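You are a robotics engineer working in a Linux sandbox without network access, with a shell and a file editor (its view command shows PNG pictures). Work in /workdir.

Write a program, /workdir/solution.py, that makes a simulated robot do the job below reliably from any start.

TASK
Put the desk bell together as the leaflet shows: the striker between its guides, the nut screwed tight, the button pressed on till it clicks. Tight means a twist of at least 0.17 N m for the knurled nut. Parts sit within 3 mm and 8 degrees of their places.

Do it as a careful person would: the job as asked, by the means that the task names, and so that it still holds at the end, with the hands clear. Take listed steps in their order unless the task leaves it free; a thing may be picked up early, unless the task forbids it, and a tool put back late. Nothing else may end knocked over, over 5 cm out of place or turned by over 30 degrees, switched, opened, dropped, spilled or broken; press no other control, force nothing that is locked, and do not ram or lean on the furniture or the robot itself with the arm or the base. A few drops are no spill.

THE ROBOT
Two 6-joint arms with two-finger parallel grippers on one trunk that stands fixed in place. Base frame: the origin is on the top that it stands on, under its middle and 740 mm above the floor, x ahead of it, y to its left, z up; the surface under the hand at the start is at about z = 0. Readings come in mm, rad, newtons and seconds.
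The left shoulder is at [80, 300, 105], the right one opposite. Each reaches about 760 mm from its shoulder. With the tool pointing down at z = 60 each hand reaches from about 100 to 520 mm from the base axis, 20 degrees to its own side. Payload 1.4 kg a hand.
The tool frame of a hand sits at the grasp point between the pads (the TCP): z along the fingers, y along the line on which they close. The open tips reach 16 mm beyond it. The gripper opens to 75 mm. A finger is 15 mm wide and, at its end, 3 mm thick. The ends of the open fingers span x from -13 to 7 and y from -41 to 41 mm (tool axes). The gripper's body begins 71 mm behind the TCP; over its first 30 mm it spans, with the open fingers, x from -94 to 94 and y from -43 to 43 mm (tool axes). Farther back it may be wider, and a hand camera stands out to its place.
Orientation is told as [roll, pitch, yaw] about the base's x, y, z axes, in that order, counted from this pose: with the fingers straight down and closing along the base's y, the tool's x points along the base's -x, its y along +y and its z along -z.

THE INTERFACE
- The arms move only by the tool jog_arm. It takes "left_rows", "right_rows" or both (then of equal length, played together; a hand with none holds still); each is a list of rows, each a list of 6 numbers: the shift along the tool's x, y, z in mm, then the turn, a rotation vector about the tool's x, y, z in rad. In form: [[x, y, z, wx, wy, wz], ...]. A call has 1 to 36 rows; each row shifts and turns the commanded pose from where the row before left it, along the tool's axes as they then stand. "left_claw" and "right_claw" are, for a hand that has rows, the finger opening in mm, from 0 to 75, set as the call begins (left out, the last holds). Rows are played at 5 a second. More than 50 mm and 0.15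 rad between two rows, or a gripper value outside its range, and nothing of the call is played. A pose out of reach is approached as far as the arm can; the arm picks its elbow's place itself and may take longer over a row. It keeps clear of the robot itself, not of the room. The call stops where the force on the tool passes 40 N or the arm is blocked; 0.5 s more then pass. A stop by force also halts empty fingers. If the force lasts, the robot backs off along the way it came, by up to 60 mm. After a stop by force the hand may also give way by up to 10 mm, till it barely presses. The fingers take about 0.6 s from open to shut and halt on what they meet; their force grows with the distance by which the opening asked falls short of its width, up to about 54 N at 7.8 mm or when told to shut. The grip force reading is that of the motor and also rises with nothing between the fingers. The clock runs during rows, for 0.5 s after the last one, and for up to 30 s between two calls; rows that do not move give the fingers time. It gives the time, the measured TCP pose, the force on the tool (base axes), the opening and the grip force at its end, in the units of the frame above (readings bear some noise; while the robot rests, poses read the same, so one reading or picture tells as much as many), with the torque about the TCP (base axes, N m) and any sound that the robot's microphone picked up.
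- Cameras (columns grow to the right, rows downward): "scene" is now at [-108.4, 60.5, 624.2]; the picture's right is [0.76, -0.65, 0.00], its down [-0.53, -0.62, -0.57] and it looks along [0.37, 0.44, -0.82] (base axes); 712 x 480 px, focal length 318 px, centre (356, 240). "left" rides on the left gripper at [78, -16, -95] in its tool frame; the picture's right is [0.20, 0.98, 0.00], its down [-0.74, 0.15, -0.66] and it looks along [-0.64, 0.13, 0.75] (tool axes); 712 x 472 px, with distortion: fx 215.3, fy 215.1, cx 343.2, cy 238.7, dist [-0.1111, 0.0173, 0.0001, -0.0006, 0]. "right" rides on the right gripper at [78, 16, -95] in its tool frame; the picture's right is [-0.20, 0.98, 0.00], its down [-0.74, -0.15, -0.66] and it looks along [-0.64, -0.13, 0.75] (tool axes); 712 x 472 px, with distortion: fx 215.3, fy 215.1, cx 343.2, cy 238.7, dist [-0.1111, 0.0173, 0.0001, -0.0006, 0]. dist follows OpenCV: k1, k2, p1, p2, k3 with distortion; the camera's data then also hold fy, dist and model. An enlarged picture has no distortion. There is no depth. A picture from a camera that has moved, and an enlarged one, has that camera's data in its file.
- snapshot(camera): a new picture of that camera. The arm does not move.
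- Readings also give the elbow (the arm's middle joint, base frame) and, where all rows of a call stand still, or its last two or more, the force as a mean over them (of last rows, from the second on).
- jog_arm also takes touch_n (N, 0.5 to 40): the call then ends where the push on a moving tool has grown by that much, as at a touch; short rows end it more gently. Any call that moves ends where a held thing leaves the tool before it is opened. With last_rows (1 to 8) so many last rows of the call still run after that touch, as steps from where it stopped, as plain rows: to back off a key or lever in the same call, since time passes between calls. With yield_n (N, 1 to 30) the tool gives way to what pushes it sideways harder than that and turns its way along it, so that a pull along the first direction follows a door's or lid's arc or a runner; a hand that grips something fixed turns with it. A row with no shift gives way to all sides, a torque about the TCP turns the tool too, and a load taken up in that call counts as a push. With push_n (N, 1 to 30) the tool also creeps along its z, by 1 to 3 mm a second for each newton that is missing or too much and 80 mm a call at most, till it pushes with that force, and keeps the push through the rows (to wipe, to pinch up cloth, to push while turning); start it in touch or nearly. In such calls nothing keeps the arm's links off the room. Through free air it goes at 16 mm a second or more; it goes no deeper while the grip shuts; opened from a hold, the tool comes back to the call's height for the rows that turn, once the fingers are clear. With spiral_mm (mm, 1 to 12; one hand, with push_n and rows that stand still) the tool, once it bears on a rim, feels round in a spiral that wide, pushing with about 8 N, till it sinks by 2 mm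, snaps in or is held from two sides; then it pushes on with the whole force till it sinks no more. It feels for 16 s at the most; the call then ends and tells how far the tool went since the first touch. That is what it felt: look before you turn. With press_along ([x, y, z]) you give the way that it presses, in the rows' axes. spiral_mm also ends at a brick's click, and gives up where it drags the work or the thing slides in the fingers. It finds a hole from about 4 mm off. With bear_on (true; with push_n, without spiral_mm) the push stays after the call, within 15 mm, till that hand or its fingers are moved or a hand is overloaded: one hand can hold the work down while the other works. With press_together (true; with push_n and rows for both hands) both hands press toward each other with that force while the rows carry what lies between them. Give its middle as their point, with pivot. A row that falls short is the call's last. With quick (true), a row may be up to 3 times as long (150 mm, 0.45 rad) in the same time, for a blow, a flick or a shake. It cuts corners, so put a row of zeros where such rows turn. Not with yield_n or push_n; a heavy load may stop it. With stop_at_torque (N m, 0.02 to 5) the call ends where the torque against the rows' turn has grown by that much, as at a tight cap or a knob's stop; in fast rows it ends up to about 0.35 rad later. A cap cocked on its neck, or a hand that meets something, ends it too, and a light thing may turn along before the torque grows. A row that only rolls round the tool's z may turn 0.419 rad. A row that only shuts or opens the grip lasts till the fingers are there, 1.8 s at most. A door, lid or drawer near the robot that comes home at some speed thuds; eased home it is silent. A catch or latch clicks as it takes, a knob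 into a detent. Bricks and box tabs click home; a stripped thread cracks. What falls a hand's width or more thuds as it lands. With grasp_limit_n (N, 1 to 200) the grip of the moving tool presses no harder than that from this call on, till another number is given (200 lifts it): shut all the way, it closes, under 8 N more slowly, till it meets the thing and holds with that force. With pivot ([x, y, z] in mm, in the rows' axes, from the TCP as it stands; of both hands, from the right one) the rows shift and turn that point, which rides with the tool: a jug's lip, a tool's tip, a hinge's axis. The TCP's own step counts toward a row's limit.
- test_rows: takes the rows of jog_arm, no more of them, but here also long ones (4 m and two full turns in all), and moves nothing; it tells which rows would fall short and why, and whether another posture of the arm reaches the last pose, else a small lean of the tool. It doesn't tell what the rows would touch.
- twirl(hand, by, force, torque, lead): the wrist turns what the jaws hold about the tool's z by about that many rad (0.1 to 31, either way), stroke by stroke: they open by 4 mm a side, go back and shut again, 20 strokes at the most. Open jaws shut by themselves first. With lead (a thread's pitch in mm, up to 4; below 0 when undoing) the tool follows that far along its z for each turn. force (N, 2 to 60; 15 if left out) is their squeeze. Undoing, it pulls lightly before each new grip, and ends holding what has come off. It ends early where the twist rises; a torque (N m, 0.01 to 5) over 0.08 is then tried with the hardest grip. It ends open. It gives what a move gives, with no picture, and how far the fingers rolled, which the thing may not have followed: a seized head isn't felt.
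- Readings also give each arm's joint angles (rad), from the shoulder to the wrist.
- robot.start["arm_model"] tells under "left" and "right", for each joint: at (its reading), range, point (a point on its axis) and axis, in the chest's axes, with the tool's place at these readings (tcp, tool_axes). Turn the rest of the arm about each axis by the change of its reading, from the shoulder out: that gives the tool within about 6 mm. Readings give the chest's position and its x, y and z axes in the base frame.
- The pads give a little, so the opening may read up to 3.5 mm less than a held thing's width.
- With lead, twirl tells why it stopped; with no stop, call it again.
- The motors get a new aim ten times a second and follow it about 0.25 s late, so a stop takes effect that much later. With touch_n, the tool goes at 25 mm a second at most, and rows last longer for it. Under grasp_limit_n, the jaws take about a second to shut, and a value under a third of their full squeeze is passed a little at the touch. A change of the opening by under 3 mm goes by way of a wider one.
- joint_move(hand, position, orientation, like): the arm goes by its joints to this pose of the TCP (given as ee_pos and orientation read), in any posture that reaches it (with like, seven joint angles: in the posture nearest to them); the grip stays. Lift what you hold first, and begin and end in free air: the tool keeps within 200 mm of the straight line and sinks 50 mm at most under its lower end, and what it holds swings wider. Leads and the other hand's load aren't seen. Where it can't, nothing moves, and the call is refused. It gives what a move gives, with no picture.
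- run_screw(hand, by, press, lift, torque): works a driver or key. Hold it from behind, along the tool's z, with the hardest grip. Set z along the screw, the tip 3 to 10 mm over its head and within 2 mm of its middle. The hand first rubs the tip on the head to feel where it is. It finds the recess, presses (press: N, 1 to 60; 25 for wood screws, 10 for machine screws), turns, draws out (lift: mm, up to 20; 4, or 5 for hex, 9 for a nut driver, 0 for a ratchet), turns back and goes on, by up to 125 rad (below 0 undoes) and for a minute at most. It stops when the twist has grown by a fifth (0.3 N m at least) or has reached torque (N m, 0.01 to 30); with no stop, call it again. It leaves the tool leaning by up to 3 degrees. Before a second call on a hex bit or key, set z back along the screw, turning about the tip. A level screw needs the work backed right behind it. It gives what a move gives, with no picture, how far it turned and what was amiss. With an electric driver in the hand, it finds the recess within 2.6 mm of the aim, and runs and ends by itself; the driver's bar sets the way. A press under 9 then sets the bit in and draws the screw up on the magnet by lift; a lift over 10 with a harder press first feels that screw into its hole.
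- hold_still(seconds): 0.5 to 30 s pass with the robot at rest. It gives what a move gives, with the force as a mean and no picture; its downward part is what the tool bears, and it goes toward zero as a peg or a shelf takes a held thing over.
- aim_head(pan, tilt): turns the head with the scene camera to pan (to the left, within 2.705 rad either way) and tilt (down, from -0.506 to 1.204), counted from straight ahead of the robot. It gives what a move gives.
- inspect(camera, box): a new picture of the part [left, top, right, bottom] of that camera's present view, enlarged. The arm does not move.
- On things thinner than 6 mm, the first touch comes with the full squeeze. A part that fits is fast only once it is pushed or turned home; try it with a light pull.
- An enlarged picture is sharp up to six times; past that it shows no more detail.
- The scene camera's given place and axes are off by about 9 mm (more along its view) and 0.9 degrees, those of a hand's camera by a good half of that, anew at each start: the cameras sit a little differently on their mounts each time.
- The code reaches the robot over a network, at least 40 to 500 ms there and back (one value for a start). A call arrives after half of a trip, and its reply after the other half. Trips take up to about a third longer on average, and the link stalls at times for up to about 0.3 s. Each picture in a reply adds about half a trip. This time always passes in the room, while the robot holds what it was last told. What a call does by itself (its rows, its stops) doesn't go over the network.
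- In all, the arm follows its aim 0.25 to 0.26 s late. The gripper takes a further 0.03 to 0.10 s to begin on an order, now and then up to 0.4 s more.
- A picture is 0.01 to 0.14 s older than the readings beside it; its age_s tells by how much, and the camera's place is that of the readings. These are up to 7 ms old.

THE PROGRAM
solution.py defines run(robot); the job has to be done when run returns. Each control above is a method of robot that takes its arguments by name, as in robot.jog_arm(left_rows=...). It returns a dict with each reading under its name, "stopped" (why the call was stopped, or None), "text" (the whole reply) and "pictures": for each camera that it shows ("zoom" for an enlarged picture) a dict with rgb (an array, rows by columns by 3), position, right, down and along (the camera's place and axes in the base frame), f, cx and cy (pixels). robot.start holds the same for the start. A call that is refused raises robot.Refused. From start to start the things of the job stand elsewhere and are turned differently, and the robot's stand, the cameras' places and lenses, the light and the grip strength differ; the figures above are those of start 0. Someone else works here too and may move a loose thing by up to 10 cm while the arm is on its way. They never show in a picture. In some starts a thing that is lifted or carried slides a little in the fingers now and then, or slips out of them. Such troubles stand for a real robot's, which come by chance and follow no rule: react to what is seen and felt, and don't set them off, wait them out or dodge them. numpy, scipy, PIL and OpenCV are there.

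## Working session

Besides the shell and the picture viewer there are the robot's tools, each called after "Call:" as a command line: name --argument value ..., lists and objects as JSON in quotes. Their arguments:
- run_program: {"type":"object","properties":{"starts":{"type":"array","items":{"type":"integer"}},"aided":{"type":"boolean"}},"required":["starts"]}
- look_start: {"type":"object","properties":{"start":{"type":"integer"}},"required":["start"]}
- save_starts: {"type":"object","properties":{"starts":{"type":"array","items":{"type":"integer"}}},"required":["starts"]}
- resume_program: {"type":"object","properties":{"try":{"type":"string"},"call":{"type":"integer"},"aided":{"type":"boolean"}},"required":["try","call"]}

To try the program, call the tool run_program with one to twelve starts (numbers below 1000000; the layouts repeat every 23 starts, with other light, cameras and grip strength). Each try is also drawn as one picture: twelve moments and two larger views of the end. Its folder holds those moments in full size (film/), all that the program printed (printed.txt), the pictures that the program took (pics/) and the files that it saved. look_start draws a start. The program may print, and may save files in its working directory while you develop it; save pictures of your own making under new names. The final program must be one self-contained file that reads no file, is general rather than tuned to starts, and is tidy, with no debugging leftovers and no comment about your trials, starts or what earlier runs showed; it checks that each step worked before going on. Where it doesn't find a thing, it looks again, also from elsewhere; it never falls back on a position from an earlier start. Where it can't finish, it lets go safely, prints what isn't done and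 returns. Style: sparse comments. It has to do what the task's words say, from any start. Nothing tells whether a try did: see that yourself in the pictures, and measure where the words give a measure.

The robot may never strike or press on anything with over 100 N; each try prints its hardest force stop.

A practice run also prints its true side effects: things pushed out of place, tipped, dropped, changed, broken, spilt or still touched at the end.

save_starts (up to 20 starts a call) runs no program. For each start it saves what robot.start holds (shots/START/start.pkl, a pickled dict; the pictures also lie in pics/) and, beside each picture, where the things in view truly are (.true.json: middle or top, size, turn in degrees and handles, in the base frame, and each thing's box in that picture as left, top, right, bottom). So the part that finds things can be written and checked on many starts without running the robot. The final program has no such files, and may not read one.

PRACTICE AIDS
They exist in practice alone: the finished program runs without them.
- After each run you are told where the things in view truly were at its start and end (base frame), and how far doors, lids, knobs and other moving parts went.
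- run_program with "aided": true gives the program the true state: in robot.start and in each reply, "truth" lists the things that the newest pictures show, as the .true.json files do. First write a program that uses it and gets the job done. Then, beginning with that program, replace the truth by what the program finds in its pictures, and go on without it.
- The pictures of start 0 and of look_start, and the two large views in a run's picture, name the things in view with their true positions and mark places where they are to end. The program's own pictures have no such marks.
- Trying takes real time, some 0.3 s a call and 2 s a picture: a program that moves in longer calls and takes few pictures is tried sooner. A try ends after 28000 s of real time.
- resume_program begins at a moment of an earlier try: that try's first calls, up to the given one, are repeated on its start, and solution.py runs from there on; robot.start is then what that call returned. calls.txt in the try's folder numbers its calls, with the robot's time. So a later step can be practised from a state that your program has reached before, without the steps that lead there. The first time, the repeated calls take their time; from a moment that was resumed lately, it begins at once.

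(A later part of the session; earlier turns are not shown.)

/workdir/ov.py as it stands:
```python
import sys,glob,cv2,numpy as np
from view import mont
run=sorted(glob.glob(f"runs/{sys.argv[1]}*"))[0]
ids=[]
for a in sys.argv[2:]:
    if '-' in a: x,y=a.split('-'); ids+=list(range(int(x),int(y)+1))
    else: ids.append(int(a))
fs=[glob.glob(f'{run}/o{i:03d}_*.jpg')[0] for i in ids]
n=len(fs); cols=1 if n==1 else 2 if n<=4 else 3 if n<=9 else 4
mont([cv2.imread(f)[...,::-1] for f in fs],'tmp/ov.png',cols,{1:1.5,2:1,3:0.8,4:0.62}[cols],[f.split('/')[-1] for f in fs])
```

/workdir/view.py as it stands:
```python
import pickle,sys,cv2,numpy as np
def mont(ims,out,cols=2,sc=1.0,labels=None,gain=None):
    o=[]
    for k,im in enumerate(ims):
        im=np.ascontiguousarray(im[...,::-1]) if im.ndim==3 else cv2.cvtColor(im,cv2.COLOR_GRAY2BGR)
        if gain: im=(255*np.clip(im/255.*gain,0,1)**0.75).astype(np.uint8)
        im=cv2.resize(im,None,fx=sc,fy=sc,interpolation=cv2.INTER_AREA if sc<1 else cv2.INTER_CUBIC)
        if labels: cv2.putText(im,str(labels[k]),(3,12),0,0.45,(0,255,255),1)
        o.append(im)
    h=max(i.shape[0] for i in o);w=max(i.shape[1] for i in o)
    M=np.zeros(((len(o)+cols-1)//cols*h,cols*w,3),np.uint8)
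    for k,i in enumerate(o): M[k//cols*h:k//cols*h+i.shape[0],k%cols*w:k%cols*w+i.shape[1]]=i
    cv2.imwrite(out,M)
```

```bash
cd /workdir && for d in runs/06[4-9]_* runs/070_*; do echo "== $d"; grep -E "^ *[0-9.]+ (entered|press|seated|aside)" $d/log.txt | awk '/press/{p=1} {a[NR]=$0} END{for(i=1;i<=NR;i++) if (a[i] ~ /press/ || a[i+1] ~ /press/ || a[i+2] ~ /press 6/ || a[i-1] ~ /press/) print a[i]}' | head -9; done 2>/dev/null | cut -c1-100 | tail -190
```

```text
== runs/064_start400
== runs/064_start401
 270.2 aside [ 0.2  -0.16] gap 3.845 lean [0.21 0.14]
 271.8 entered [-0.26 -0.96 -5.27] [-1.8, 0.6, 0.1]
 273.1 press 6 [1.1, -0.4, 2.6] [ 1.62 -1.01 72.19] False
 274.1 press 11 [0.2, -0.4, 8.1] [ 1.41  0.71 69.51] True
== runs/064_start403
== runs/064_start404
== runs/064_start405
== runs/064_start406
== runs/064_start407
== runs/064_start408
 317.4 aside [-0.17 -0.15] gap 4.124 lean [-0.29 -0.31]
 319.5 entered [-0.48  0.01 -6.9 ] [-3.4, -0.7, -0.5]
 321.4 press 6 [-0.1, 0.0, 2.5] [-1.09  0.59 70.38] False
 322.7 press 11 [-1.4, 0.1, 7.0] [ 0.29 -0.38 68.96] True
== runs/065_start400
== runs/065_start403
 515.0 aside [ 0.08 -0.42] gap 6.702 lean [-0.33 -0.16]
 516.8 entered [-0.01  0.93 -4.85] [-1.9, 2.2, -0.7]
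 518.4 press 6 [1.2, -0.3, 3.4] [ 0.46  1.4  72.35] False
 519.5 press 11 [0.8, 0.2, 7.9] [ 0.28 -0.41 70.27] True
== runs/065_start404
 456.2 aside [ 0.27 -0.32] gap 4.702 lean [-0.07 -0.54]
 458.0 entered [ 0.74 -0.9  -0.5 ] [-2.6, -1.7, 6.6]
 459.6 press 6 [0.3, 1.0, 7.7] [ 1.18 -1.22 74.27] False
 460.7 press 11 [-0.6, -0.2, 9.0] [ 1.28 -0.73 74.02] False
 461.8 press 16 [0.9, 0.7, 14.2] [ 1.25 -0.59 73.74] False
 464.0 seated [ 0.72 -1.66 74.9 ] 69.000 [-1.2, -0.3, 2.8]
== runs/065_start405
== runs/065_start406
== runs/065_start407
== runs/065_start409
== runs/065_start411
 354.4 aside [0.08 0.32] gap 4.765 lean [-0.26  0.27]
 355.9 entered [ 0.83 -1.6   0.03] [-3.2, 0.6, 5.8]
 357.2 press 6 [0.7, 0.5, 6.2] [ 1.06 -0.93 75.42] False
 358.1 press 11 [0.7, 1.0, 8.7] [ 0.5  -0.84 75.19] False
 359.1 press 16 [0.1, 0.2, 15.0] [ 0.41  0.07 74.48] False
 361.0 seated [ 0.95 -2.25 75.03] 69.000 [0.6, -0.8, 2.5]
 375.1 aside [0.22 0.05] gap 5.102 lean [-0.2  -0.05]
 376.5 entered [ 0.47 -0.65 -0.27] [-3.4, 1.4, 6.1]
 377.8 press 6 [0.6, 1.2, 6.3] [ 0.69  0.12 75.11] False
== runs/066_start412
 794.0 aside [-0.19 -0.39] gap 3.957 lean [-0.1  -0.37]
 796.5 entered [ 0.99  0.35 -6.47] [-1.6, 1.0, 0.4]
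 798.7 press 6 [1.2, 0.5, 3.5] [ 0.29 -0.11 71.68] False
 799.9 press 11 [-0.6, 0.8, 8.8] [-0.23 -1.25 70.18] True
== runs/066_start413
 869.5 aside [ 0.49 -0.17] gap 2.334 lean [0.47 0.23]
 871.5 entered [-1.25 -0.22 -4.59] [-2.0, -1.5, 1.3]
 873.3 press 6 [-0.2, -1.3, 1.8] [ 0.46 -1.17 69.76] True
== runs/066_start414
== runs/066_start415
 660.3 aside [ 0.26 -0.13] gap 3.002 lean [ 0.34 -0.44]
 662.3 entered [ 0.41 -0.93 -5.61] [-0.2, -2.5, -0.1]
 664.1 press 6 [1.2, -0.7, 1.7] [ 3.21  2.65 72.31] True
== runs/066_start416
 749.6 aside [-0.09  0.12] gap 5.293 lean [-0.23 -0.89]
 751.5 entered [ 0.32  0.14 -4.71] [-2.3, 0.2, 1.4]
 753.2 press 6 [-0.4, 1.0, 3.0] [ 0.72 -0.6  72.16] False
 754.1 press 11 [-1.0, 0.9, 7.8] [ 0.22 -0.85 70.76] True
== runs/066_start417
 650.1 aside [0.01 0.34] gap 3.809 lean [-0.07  0.  ]
 652.3 entered [ 0.13 -0.66 -5.13] [-3.4, -0.5, 0.0]
 654.2 press 6 [1.2, 0.8, 1.9] [ 0.92 -1.79 70.68] False
 655.2 press 11 [0.3, -0.2, 5.6] [ 1.52 -1.15 69.  ] True
== runs/066_start418
 721.6 aside [-0.08  0.19] gap 5.685 lean [-0.15 -0.31]
 723.8 entered [ 0.08  0.59 -4.92] [-2.1, -0.4, 0.7]
 725.7 press 6 [1.2, -0.6, 2.8] [ 1.13 -0.11 71.56] False
 726.7 press 11 [1.0, -0.2, 8.8] [ 0.54 -0.29 69.94] True
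== runs/066_start419
 664.5 aside [0.2  0.16] gap 4.800 lean [-0.74 -0.11]
 666.6 entered [-1.12 -0.12 -4.54] [-1.2, 1.1, 1.2]
 668.5 press 6 [1.1, 0.9, 3.1] [-1.32  1.92 72.73] False
 669.5 press 11 [1.0, 2.0, 5.8] [-0.89  1.78 71.21] True
== runs/066_start420
 652.3 aside [-0.21 -0.18] gap 4.414 lean [-0.12  0.01]
 654.6 entered [ 0.94 -0.81 -3.4 ] [-3.0, 0.6, 3.7]
 656.7 press 6 [0.8, -0.5, 2.7] [ 1.   -1.4  73.29] False
 657.8 press 11 [0.7, -0.1, 3.3] [ 0.75  0.2  69.41] True
== runs/066_start421
1345.0 aside [0.16 0.06] gap 4.766 lean [-0.08 -0.14]
1347.1 entered [ 0.33 -0.87 -4.79] [-1.3, 0.1, 0.3]
1349.0 press 6 [0.3, -1.0, 1.7] [-0.17 -1.12 72.28] False
1350.0 press 11 [0.7, 0.3, 7.7] [-1.59  0.44 69.7 ] True
== runs/066_start422
 725.0 aside [-0.19  0.14] gap 5.184 lean [-0.43 -0.31]
 727.5 entered [ 0.14  0.67 -5.13] [-1.2, -0.1, 0.8]
 730.3 press 6 [-0.7, -1.8, 3.0] [-4.03  2.98 75.41] False
 731.4 press 11 [-0.2, -1.8, 8.7] [-3.04  2.7  73.96] False
 732.6 press 16 [-0.2, -1.3, 14.1] [-2.4   3.36 72.52] True
== runs/066_start424
== runs/068_start424
== runs/069_start424
 700.1 aside [0.06 0.04] gap 4.132 lean [-1.6  1.5]
 702.0 entered [-0.41 -0.73 -4.33] [-1.3, 1.1, 0.6]
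 703.8 press 6 [1.1, 1.1, 2.5] [-2.22 -0.51 74.35] False
 704.8 press 11 [2.7, 0.6, 6.1] [-2.16 -0.08 72.44] True
== runs/070_start425
 730.2 aside [ 0.12 -0.02] gap 5.069 lean [-0.16 -0.18]
 732.4 entered [ 0.69 -0.29 -6.43] [-2.9, -0.5, 1.3]
 734.3 press 6 [-1.8, 0.6, 2.9] [ 1.06  0.35 70.4 ] False
 735.4 press 11 [1.6, 0.7, 10.5] [ 0.12  0.31 69.78] True
== runs/070_start426
 729.5 aside [0.3  0.29] gap 4.093 lean [-0.01 -0.16]
 731.7 entered [-0.89  0.63 -4.6 ] [-1.1, 1.4, -0.1]
 733.8 press 6 [0.8, 0.8, 2.9] [ 1.99  0.33 73.77] False
 734.9 press 11 [1.4, -1.2, 3.6] [ 2.09  0.75 70.11] False
 736.0 press 16 [0.2, 1.0, 13.2] [ 1.82  0.22 68.95] True
== runs/070_start427
 646.4 aside [-0.19  0.03] gap 4.197 lean [ 0.28 -0.07]
 648.4 entered [-0.91 -0.04 -7.3 ] [-1.8, -2.1, 0.2]
 650.2 press 6 [-0.3, -0.1, 2.6] [ 0.15 -1.69 70.2 ] False
 651.2 press 11 [0.1, 1.8, 9.2] [ 0.39 -1.22 68.96] True
== runs/070_start428
 835.0 aside [-0.05 -0.45] gap 6.200 lean [-0.19 -0.02]
 837.0 entered [-1.11 -1.37 -5.23] [0.5, 0.3, 1.5]
 838.9 press 6 [0.0, -0.8, 3.3] [-3.39  1.47 72.81] False
 839.9 press 11 [0.6, -0.1, 7.0] [-1.11  2.02 71.57] False
 841.0 press 16 [0.1, 1.4, 14.0] [-1.11  2.3  70.61] False
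== runs/070_start429
1423.2 aside [ 0.26 -0.22] gap 5.798 lean [-0.4  -0.35]
1425.5 entered [-1.27 -0.06 -5.77] [-1.9, 1.7, 0.7]
1427.5 press 6 [0.2, 1.2, 2.7] [-1.08 -0.79 70.98] False
1428.7 press 11 [0.5, 1.4, 7.4] [ 1.2  -1.36 69.29] True
== runs/070_start430
 702.4 aside [ 0.17 -0.13] gap 3.645 lean [-0.6  -0.02]
 704.3 entered [ 0.47  0.3  -4.97] [-2.5, 0.7, 0.4]
 706.0 press 6 [0.4, 1.0, 2.2] [ 0.93 -1.06 71.92] False
 707.0 press 11 [-0.3, 1.2, 7.9] [ 0.92 -1.24 69.35] True
== runs/070_start431
 701.4 aside [0.54 0.03] gap 5.033 lean [-0.28 -0.42]
 703.4 entered [-0.87  0.35 -3.  ] [-2.5, -0.3, 3.2]
 705.1 press 6 [-0.2, -0.3, 4.5] [-1.11  1.73 76.14] False
 706.2 press 11 [-0.2, 1.3, 7.1] [-0.6   1.34 70.38] True
== runs/070_start432
 726.1 aside [-0.11  0.  ] gap 4.970 lean [ 0.14 -1.45]
 728.1 entered [-0.59  0.65 -2.86] [-3.0, 1.9, 3.0]
 729.9 press 6 [-0.3, 0.2, 4.2] [-0.97  1.28 75.01] False
 730.9 press 11 [0.9, -0.6, 9.6] [-0.85  1.08 75.24] False
 731.9 press 16 [0.9, -0.7, 14.2] [-0.33  0.83 75.29] False
 733.9 seated [-0.92  1.31 72.33] 69.000 [0.0, -0.2, 2.9]
 829.7 aside [-0.17 -0.21] gap 2.655 lean [ 0.08 -0.25]
 831.7 entered [ 0.61  0.88 -0.09] [-4.1, 1.0, 5.7]
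 833.5 press 6 [0.1, -0.6, 6.6] [-0.98  2.63 75.37] False
== runs/070_start433
 671.8 aside [0.38 0.03] gap 6.496 lean [-0.84  0.16]
 673.7 entered [-0.4   1.   -5.32] [-1.9, 0.4, 0.7]
 675.4 press 6 [0.2, -0.2, 2.7] [-2.36  1.05 76.57] False
 676.3 press 11 [-0.9, 0.5, 9.0] [-3.66  1.16 74.81] False
 677.3 press 16 [0.3, -0.3, 13.3] [-4.67  0.77 71.06] False
 679.4 seated [-12.63   0.74  48.57] 69.000 [0.1, 0.1, -0.2]
 689.7 aside [-0.02 -0.02] gap 5.524 lean [-0.82  0.23]
 693.0 entered [ 0.07  0.39 -5.85] [-2.6, 1.0, 0.1]
 696.1 press 6 [0.1, -0.3, 3.1] [-3.09  0.19 71.62] False
== runs/070_start445
 740.1 aside [ 0.08 -0.12] gap 2.200 lean [ 0.81 -0.04]
 742.2 entered [ 0.87  0.14 -4.67] [-0.6, 2.6, 1.5]
 744.1 press 6 [0.6, 1.0, 3.4] [ 2.   -4.31 76.76] False
 745.2 press 11 [1.7, 0.6, 7.3] [ 0.11 -2.95 75.4 ] True
== runs/070_start447
 727.7 aside [-0.37  0.28] gap 5.145 lean [-1.38  2.45]
 729.7 entered [-0.52 -0.19 -5.05] [-0.8, 2.7, 0.8]
 731.4 press 6 [1.0, 0.4, 2.5] [-0.94 -0.63 76.74] False
 732.4 press 11 [2.0, -1.2, 8.7] [-0.4  -0.3  75.36] True
== runs/070_start470
 760.9 aside [0.47 0.04] gap 4.112 lean [-2.1  -0.33]
 763.2 entered [ 0.46 -1.06 -4.77] [-1.2, -0.1, 0.6]
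 765.4 press 6 [0.9, -0.5, 2.8] [-1.31 -1.39 75.65] False
 766.5 press 11 [1.3, -1.3, 8.6] [-1.93 -0.51 74.16] True
```

```bash
cd /workdir && grep -n "" runs/070_start433/log.txt | sed -n '/beforebutton/,$p' | cut -c1-170 | head -120; ./py ov.py 070_start432 164 166 168 171
```

```text
256:checkpoint beforebutton after call 492
257: 633.9 [159] button 0.844 True [139.06 391.71  -0.  ] 0.000 moved [-5.32 -8.29 -0.  ] sur 0.013 scale 0.999
258: 633.9 grip button -0.300 16 False [-0.41 -0.12  2.48  1.03  1.74 -0.58]
259: 639.3 [160] button 0.740 True [138.62 390.98   0.01] 168.750 moved [-0.44 -0.74  0.01] sur 1.337 scale 1.002
260: 641.5 [161] button 0.725 True [138.62 390.96   0.03] 168.750 moved [-0.   -0.01  0.02] sur 0.589 scale 1.005
261: 643.7 [162] button 0.649 True [138.59 391.14   0.03] 168.750 moved [-0.03  0.18  0.  ] sur 1.761 scale 1.002
262: 643.7 miss [ 1.27  0.6  -0.24] 0.839
263: 643.7 before [-1.11 -0.86 -0.24]
264: 646.5 shut 14.700 39.300
265: 646.5 [163] held button 0.388 d [1.3  0.13 1.22] [0.18 0.17 0.  ] y 0.391 scale 1.013
266: 646.5 [164] held button wide 0.686 d [ 0.33  0.57 -6.21] [-1.71 22.03  0.37] y -0.033 scale 0.960
267: 650.1 [165] held button 0.631 d [-0.56 -0.77 -3.5 ] [ 0.08 -0.09 -0.  ] y 0.852 scale 0.974
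268: 656.5 [166] held button 0.681 d [-0.04 -0.34 -2.3 ] [-0.22  0.17 -0.  ] y 0.860 scale 0.983
269: 656.5 [167] foot 0.888 True [402.6  361.97  -0.04] 60.341 moved [-2.08  0.76 -0.16] sur 1.470 scale 0.998
270: 659.2 [168] held button 0.678 d [-0.51  0.55  3.96] [-0.25  0.5   0.  ] y -0.123 scale 1.030
271: 659.2 [169] foot 0.845 True [402.72 362.18  -0.05] 60.341 moved [ 0.12  0.21 -0.01] sur 2.762 scale 0.999
272: 659.2 aside [ 1.06 -0.16] gap 6.331 lean [-0.08  0.43]
273: 668.3 centred [ 0.11 -0.16]
274: 668.3 [170] held button 0.745 d [ 0.7  -0.65 -4.09] [-0.2  -0.37  0.  ] y 1.193 scale 0.971
275: 668.3 [171] foot 0.837 True [402.72 361.8   -0.05] 60.341 moved [-0.   -0.38 -0.  ] sur 10.413 scale 1.001
276: 668.3 aside [-0.38 -1.55] gap 7.543 lean [-0.71 -0.49]
277: 671.8 centred [ 0.03 -0.33]
278: 671.8 [172] held button 0.717 d [-0.43  0.32  2.13] [-0.31  0.05  0.  ] y 0.254 scale 1.016
279: 671.8 [173] foot 0.849 True [402.8  361.78  -0.04] 60.341 moved [ 0.08 -0.02  0.01] sur 1.361 scale 1.001
280: 671.8 aside [0.38 0.03] gap 6.496 lean [-0.84  0.16]
281: 673.7 [174] held button 0.683 d [0.02 0.1  0.48] [-0.18  0.04 -0.  ] y 0.408 scale 1.004
282: 673.7 [175] foot 0.905 True [403.13 361.65  -0.04] 60.341 moved [ 0.33 -0.13  0.01] sur 1.466 scale 1.000
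283: 673.7 entered [-0.4   1.   -5.32] [-1.9, 0.4, 0.7]
284: 675.4 press 6 [0.2, -0.2, 2.7] [-2.36  1.05 76.57] False
285: 676.3 press 11 [-0.9, 0.5, 9.0] [-3.66  1.16 74.81] False
286: 677.3 press 16 [0.3, -0.3, 13.3] [-4.67  0.77 71.06] False
287: 679.4 [176] held button 0.443 d [-0.    0.89  2.33] [2.84 0.14 0.  ] y -0.541 scale 1.018
288: 679.4 [177] held button 0.386 d [ 0.02 -0.11 -0.32] [0.   0.03 0.  ] y 0.595 scale 0.998
289: 679.4 [178] held button wide 0.462 d [0.23 0.57 1.69] [ 2.04 -0.44 -0.01] y -0.181 scale 1.013
290: 679.4 [179] foot 0.789 True [402.89 362.37  -0.04] 60.341 moved [-0.25  0.72  0.  ] sur 2.635 scale 1.000
291: 679.4 seated [-12.63   0.74  48.57] 69.000 [0.1, 0.1, -0.2]
292: 679.4 AGAIN the button did not go down
293: 685.6 [180] held button 0.547 d [-0.19  0.23  1.27] [-0.33  0.41  0.  ] y -0.435 scale 1.010
294: 685.6 [181] held button 0.568 d [ 0.04 -0.07  1.08] [0.62 0.06 0.  ] y -0.122 scale 1.008
295: 685.6 [182] held button wide 0.522 d [-0.05  0.01  1.41] [0.12 0.71 0.01] y -0.216 scale 1.010
296: 685.6 [183] foot 0.833 True [402.85 362.37  -0.04] 60.341 moved [-0.03 -0.   -0.01] sur 0.323 scale 1.000
297: 689.7 [184] held button 0.510 d [ 0.01 -0.05 -0.03] [-0.18 -0.16  0.  ] y -0.167 scale 1.000
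298: 689.7 [185] held button 0.568 d [ 0.07 -0.09 -0.68] [-0.03  0.3   0.  ] y -0.113 scale 0.995
299: 689.7 [186] held button wide 0.497 d [-0.04  0.04  0.21] [-0.71  0.02  0.  ] y -0.259 scale 1.002
300: 689.7 [187] foot 0.832 True [402.78 362.18  -0.04] 60.341 moved [-0.07 -0.19  0.01] sur 5.235 scale 1.002
301: 689.7 aside [-0.02 -0.02] gap 5.524 lean [-0.82  0.23]
302: 693.0 [188] held button 0.534 d [ 0.06 -0.09 -0.35] [-0.03  0.21  0.  ] y -0.161 scale 0.997
303: 693.0 [189] held button 0.486 d [-0.03  0.08  0.25] [-0.03  0.07  0.  ] y -0.346 scale 1.002
304: 693.0 [190] held button wide 0.642 d [ 0.08 -0.11 -0.64] [-0.66 -0.11  0.  ] y -0.131 scale 0.995
305: 693.0 [191] foot 0.821 True [402.94 362.1   -0.04] 60.341 moved [ 0.16 -0.08 -0.01] sur 0.761 scale 0.999
306: 693.0 entered [ 0.07  0.39 -5.85] [-2.6, 1.0, 0.1]
307: 696.1 press 6 [0.1, -0.3, 3.1] [-3.09  0.19 71.62] False
308: 697.1 press 11 [0.0, -1.0, 7.8] [-6.27 -0.99 66.89] False
309: 698.1 press 16 [0.0, -1.6, 10.9] [-14.38  -1.05  53.32] False
310: 700.0 [192] held button 0.457 d [-0.02  0.01 -0.95] [0.11 0.   0.  ] y -0.102 scale 0.993
311: 700.0 [193] held button 0.617 d [-0.05  0.07  0.38] [-0.01 -0.27 -0.  ] y -0.211 scale 1.003
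312: 700.0 [194] foot 0.776 True [402.96 361.94  -0.05] 60.341 moved [ 0.02 -0.17 -0.  ] sur 0.386 scale 1.000
313: 700.0 seated [-16.42  -1.24  45.15] 69.000 [0.5, -0.6, 0.9]
314: 700.0 AGAIN the button did not go down
315: 705.2 [195] held button 0.580 d [-0.09  0.1   0.38] [ 0.07  0.25 -0.  ] y -0.280 scale 1.003
316: 705.2 [196] held button 0.563 d [-0.03  0.07  0.4 ] [-0.06  0.06 -0.  ] y -0.249 scale 1.003
317: 705.2 [197] held button wide 0.529 d [ 0.08 -0.14  0.5 ] [ 1.06 -0.48 -0.01] y -0.043 scale 1.004
318: 705.2 [198] foot 0.868 True [402.74 361.99  -0.07] 60.341 moved [-0.22  0.06 -0.02] sur 1.470 scale 0.999
319: 709.2 [199] held button 0.537 d [-0.07  0.1   0.17] [-0.05 -0.01  0.  ] y -0.142 scale 1.001
320: 709.2 [200] held button 0.578 d [-0.09  0.22  0.71] [-0.14 -0.09  0.  ] y -0.274 scale 1.006
321: 709.2 [201] held button wide 0.568 d [ 0.08 -0.14  0.  ] [0.85 0.27 0.  ] y 0.098 scale 1.000
322: 709.2 [202] foot 0.848 True [402.86 362.01  -0.06] 60.341 moved [0.12 0.02 0.01] sur 1.481 scale 1.000
323: 709.2 aside [0.12 0.98] gap 2.639 lean [1.38 0.52]
324: 718.2 centred [-0.07  0.  ]
325: 718.2 [203] held button 0.578 d [ 0.15 -0.54  1.27] [ 0.56 -0.54 -0.  ] y 0.632 scale 1.009
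326: 718.2 [204] held button 0.529 d [-0.13  0.25  1.29] [0.29 0.25 0.  ] y -0.161 scale 1.010
327: 718.2 [205] held button wide 0.519 d [-0.17  0.31  0.57] [-0.08  0.56  0.  ] y -0.210 scale 1.005
328: 718.2 [206] foot 0.831 True [402.87 361.82  -0.06] 60.341 moved [ 0.02 -0.19 -0.01] sur 10.516 scale 1.000
329: 718.2 aside [ 0.36 -0.63] gap 5.897 lean [1.29 0.03]
330: 734.7 centred [0.28 0.21]
331: 734.7 [207] held button 0.579 d [-0.03  0.01 -0.44] [-0.1   0.06 -0.  ] y -0.220 scale 0.997
332: 734.7 [208] held button 0.575 d [-0.03  0.07  0.12] [-0.05 -0.08  0.  ] y -0.282 scale 1.001
333: 734.7 [209] held button wide 0.525 d [ 0.05 -0.1  -1.04] [-0.12  0.22 -0.  ] y -0.103 scale 0.992
334: 734.7 [210] foot 0.843 True [402.93 361.78  -0.06] 60.341 moved [ 0.06 -0.04  0.01] sur 1.006 scale 1.001
335: 734.7 aside [0.36 0.13] gap 4.685 lean [1.3  0.47]
336: 738.1 [211] held button 0.586 d [ 0.07 -0.14 -0.55] [0.46 0.29 0.  ] y 0.038 scale 0.996
337: 738.1 [212] foot 0.875 True [402.68 362.16  -0.06] 60.341 moved [-0.26  0.38 -0.01] sur 5.551 scale 0.998
338: 738.1 entered [-0.4   0.81 -5.54] [-2.9, 0.8, 0.8]
339: 739.8 press 6 [0.0, 0.2, 2.8] [-5.35  0.37 70.05] False
340: 740.8 press 11 [0.8, -2.1, 8.3] [-8.9  -0.84 63.28] False
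341: 741.8 press 16 [-0.7, 0.2, 10.2] [-13.66  -0.59  54.32] False
342: 743.8 [213] held button 0.578 d [-0.77  1.2   3.64] [-0.08  0.48 -0.  ] y -1.233 scale 1.029
343: 743.8 [214] held button 0.407 d [-0.08  0.09  0.26] [ 0.06 -0.08 -0.  ] y -0.129 scale 1.002
344: 743.8 [215] held button wide 0.624 d [-2.64 -0.74  0.69] [-1.32  0.81 -0.  ] y 0.705 scale 1.005
345: 743.8 [216] foot 0.786 True [402.64 362.41  -0.06] 60.341 moved [-0.04  0.25  0.  ] sur 0.427 scale 1.000
346: 743.8 seated [-18.27  -2.13  46.68] 69.000 [0.1, -0.3, 0.6]
347: 743.8 AGAIN the button did not go down
348: 750.1 [217] held button 0.563 d [ 0.04 -0.12 -0.36] [ 0.09 -0.11  0.  ] y 0.835 scale 0.997
349: 750.1 [218] held button 0.571 d [0.08 0.09 0.8 ] [ 0.16 -0.21  0.  ] y 0.593 scale 1.006
350: 750.1 [219] held button wide 0.490 d [0.06 0.01 0.18] [ 0.43 -0.09 -0.  ] y 0.686 scale 1.001
351: 750.1 [220] foot 0.872 True [402.68 362.51  -0.07] 60.341 moved [ 0.04  0.1  -0.01] sur 0.625 scale 0.999
352: 754.1 [221] held button 0.564 d [-0.04 -0.03 -0.32] [-0.03 -0.12  0.  ] y 0.716 scale 0.998
353: 754.1 [222] held button 0.449 d [-0.01 -0.11 -0.39] [-0.03 -0.11  0.  ] y 0.797 scale 0.997
354: 754.1 [223] held button wide 0.551 d [ 0.   -0.02  0.19] [-0.69  0.24  0.  ] y 0.707 scale 1.001
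355: 754.1 [224] foot 0.822 True [402.59 362.31  -0.08] 60.341 moved [-0.09 -0.21 -0.02] sur 13.164 scale 0.998
356: 754.1 aside [0.77 0.17] gap 4.399 lean [-0.62  0.35]
357: 757.6 centred [-0.02 -0.1 ]
358: 757.6 [225] held button 0.534 d [0.01 0.04 0.33] [-0.   -0.03 -0.  ] y 0.662 scale 1.002
359: 757.6 [226] held button 0.507 d [ 0.13  0.44 -1.1 ] [ 1.39 -0.7  -0.01] y 0.299 scale 0.992
360: 757.6 [227] held button wide 0.537 d [0.03 0.13 0.49] [-1.  0. -0.] y 0.562 scale 1.004
361: 757.6 [228] foot 0.827 True [402.66 362.31  -0.08] 60.341 moved [0.07 0.   0.  ] sur 6.291 scale 1.000
362: 757.6 aside [ 0.33 -0.26] gap 5.759 lean [-1.77  0.3 ]
363: 760.8 [229] held button 0.506 d [-0.08  0.17  1.04] [ 0.11 -0.13  0.  ] y 0.342 scale 1.008
364: 760.8 [230] held button 0.548 d [ 0.01  0.48 -0.59] [ 2.21 -0.26 -0.01] y 0.113 scale 0.996
365: 760.8 [231] held button wide 0.527 d [0.04 0.59 1.13] [ 0.78 -0.7  -0.02] y -0.076 scale 1.009
366: 760.8 [232] foot 0.811 True [402.74 362.97  -0.08] 60.341 moved [0.08 0.66 0.  ] sur 6.372 scale 1.000
367: 760.8 entered [ 0.18  1.64 -2.03] [-2.7, 1.0, 2.1]
368: 764.0 press 6 [-0.7, 1.3, 4.4] [ 2.98  2.64 77.36] False
369: 765.0 press 11 [0.6, 2.2, 7.7] [ 1.63  2.87 75.84] False
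370: 765.9 press 16 [-0.8, 3.6, 13.6] [ 3.08  5.41 73.26] False
371: 767.9 [233] held button 0.527 d [ 0.06 -0.16 -0.37] [-0.04 -0.33  0.  ] y 0.097 scale 0.997
372: 767.9 [234] held button 0.540 d [ 0.1  -0.08  0.28] [-0.18 -0.42 -0.  ] y -0.009 scale 1.002
373: 767.9 [235] held button wide 0.525 d [ 0.07 -0.19  0.11] [ 1.39 -1.16 -0.02] y 0.111 scale 1.001
374: 767.9 [236] foot 0.819 True [403.06 362.05  -0.08] 60.341 moved [ 0.32 -0.92  0.  ] sur 4.208 scale 1.000
375: 767.9 seated [ 2.45  6.81 67.91] 69.000 [0.0, 1.3, 0.3]
```

View /workdir/tmp/ov.png

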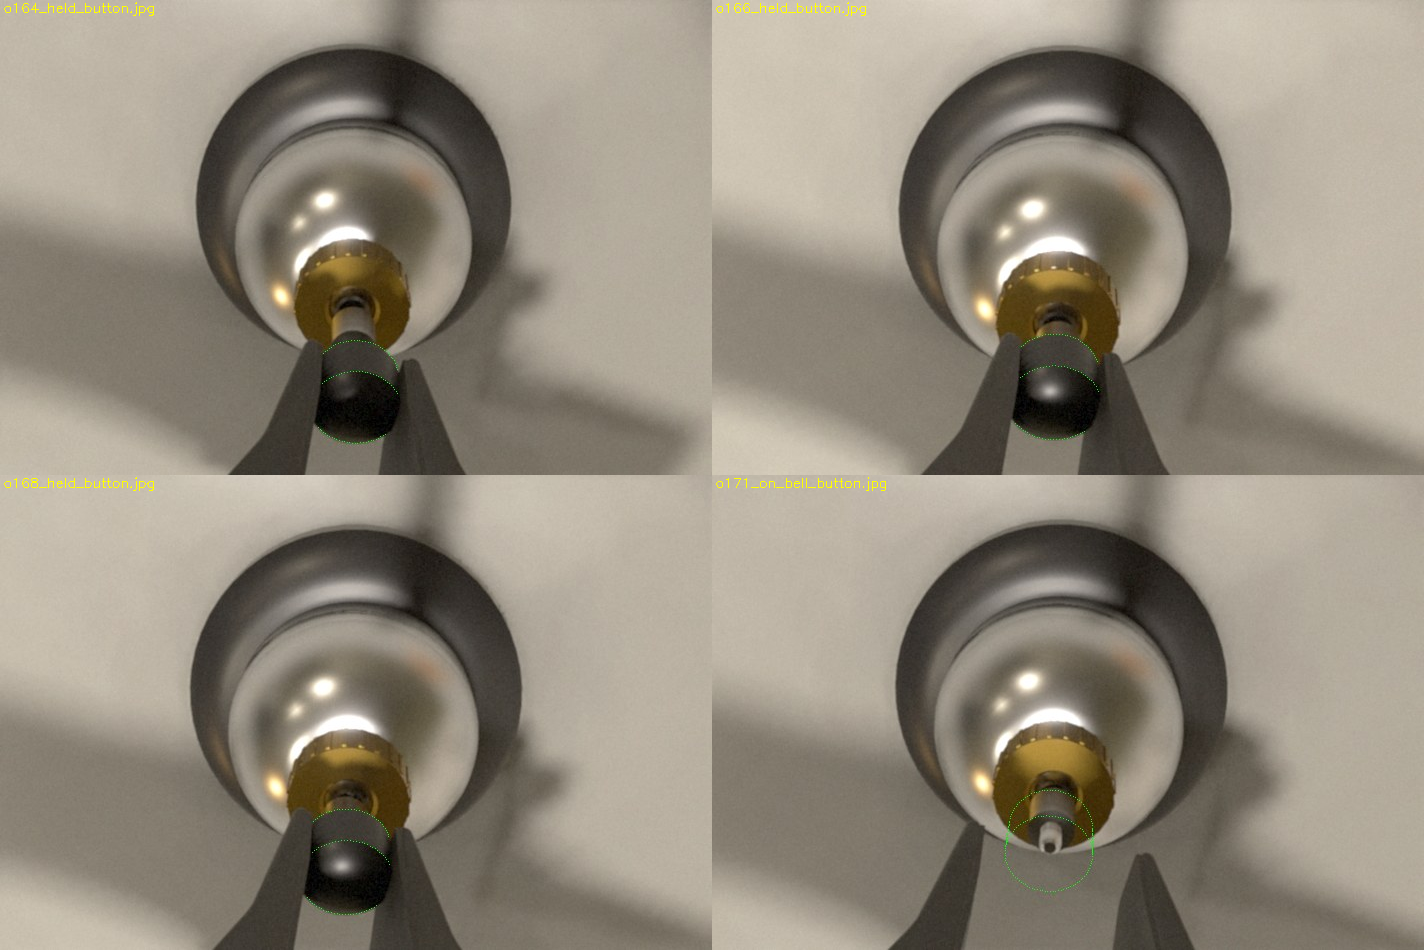

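```bash
cd /workdir && grep -n "" runs/070_start433/log.txt | sed -n '376,$p' | grep -v "\] foot\|\] held" | cut -c1-170 | head -60; ./py ov.py 070_start433 162 163 164 165 170 174 176 188 192
```

```text
376: 767.9 AGAIN the button did not go down
385: 777.9 aside [0.38 0.37] gap 4.316 lean [0.19 0.53]
390: 781.2 entered [-0.07  0.38 -2.42] [-3.0, 1.1, 2.4]
391: 784.4 press 6 [0.3, 0.9, 5.3] [ 3.19  1.73 78.49] False
392: 785.3 press 11 [-1.4, 1.1, 9.8] [ 2.88  1.5  78.48] False
393: 786.3 press 16 [-0.2, 1.4, 15.8] [ 2.63  1.97 77.38] False
398: 788.3 seated [ 0.51  0.43 72.51] 69.000 [-0.2, 0.6, 0.7]
400: 793.5 [254] on bell button 0.349 [-1.09 -0.58 73.49] [-0.41 -1.82 61.54] [ 0.12 -0.11  0.  ]
403: 802.0 [257] on bell button 0.304 [-0.9  -1.31 66.68] [-1.98 -0.57 68.87] [ 0.04  0.08 -0.  ]
406: 807.0 [260] on bell button 0.275 [ 0.42 -1.19 66.76] [ 1.64 -0.71 64.5 ] [ 0.3  -0.04  0.  ]
409: 811.8 [263] on bell button 0.280 [-1.19  0.48 64.79] [-1.14  0.59 64.58] [-0.09 -0.02 -0.  ]
412: 816.0 [266] on bell button 0.233 [ 1.   -1.28 73.04] [-0.97 -2.8  75.1 ] [0.01 0.09 0.  ]
415: 821.9 [269] on bell button 0.281 [-0.28 -0.45 67.74] [-1.5   0.32 70.03] [0.1  0.09 0.  ]
418: 827.2 [272] on bell button 0.264 [-1.74  0.16 65.03] [-1.65  1.3  66.1 ] [-0.14  0.07 -0.  ]
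421: 831.5 [275] on bell button 0.298 [-1.01  0.68 66.74] [ 0.51  2.94 71.23] [ 0.16 -0.09  0.  ]
422: 831.5 AGAIN the button does not sit right
423: 846.4 [276] leaflet 0.589 [614.6  153.57]
424: 846.4 found scene button 0.843 [489.82 477.69  -0.  ] -0.000
425: 860.6 [277] button 0.767 True [491.47 484.55  -0.04] -0.000 moved [ 1.65  6.85 -0.04] sur 1.982 scale 0.990
426: 860.6 grip button 0.120 16 False [-0.4   0.92  0.9   1.2   1.57 -0.01]
427: 863.4 [278] button 0.603 True [490.9  485.49  -0.07] -157.500 moved [-0.57  0.94 -0.03] sur 6.480 scale 0.994
428: 865.6 [279] button 0.563 True [491.26 485.12  -0.08] -157.500 moved [ 0.37 -0.37 -0.02] sur 9.276 scale 0.996
429: 867.8 [280] button 0.573 True [491.43 485.41  -0.12] -157.500 moved [ 0.17  0.29 -0.04] sur 13.682 scale 0.986
430: 867.8 miss [ 0.15 -1.13 -1.09] -1.102
431: 867.8 before [ 0.33  1.1  -1.09]
432: 870.3 shut 14.700 35.500
439: 880.9 aside [-1.09 -1.  ] gap 5.565 lean [-0.25 -0.22]
440: 890.0 centred [-0.09  0.27]
443: 890.0 aside [0.11 0.12] gap 5.915 lean [0.27 0.05]
446: 892.0 entered [-0.28  0.11 -2.31] [-3.1, 0.0, 2.2]
447: 893.8 press 6 [-1.6, 0.0, 3.6] [ 0.62  0.02 76.25] False
448: 894.7 SOUND/STOP jog_arm snap None
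449: 894.7 press 11 [0.9, 0.7, 9.5] [ 1.67  0.96 70.44] True
451: 899.8 [292] on bell button 0.893 [-0.29  0.24 68.4 ] [ 0.34  1.05 67.34] [ 0.34 -0.09  0.  ]
452:DONE
```

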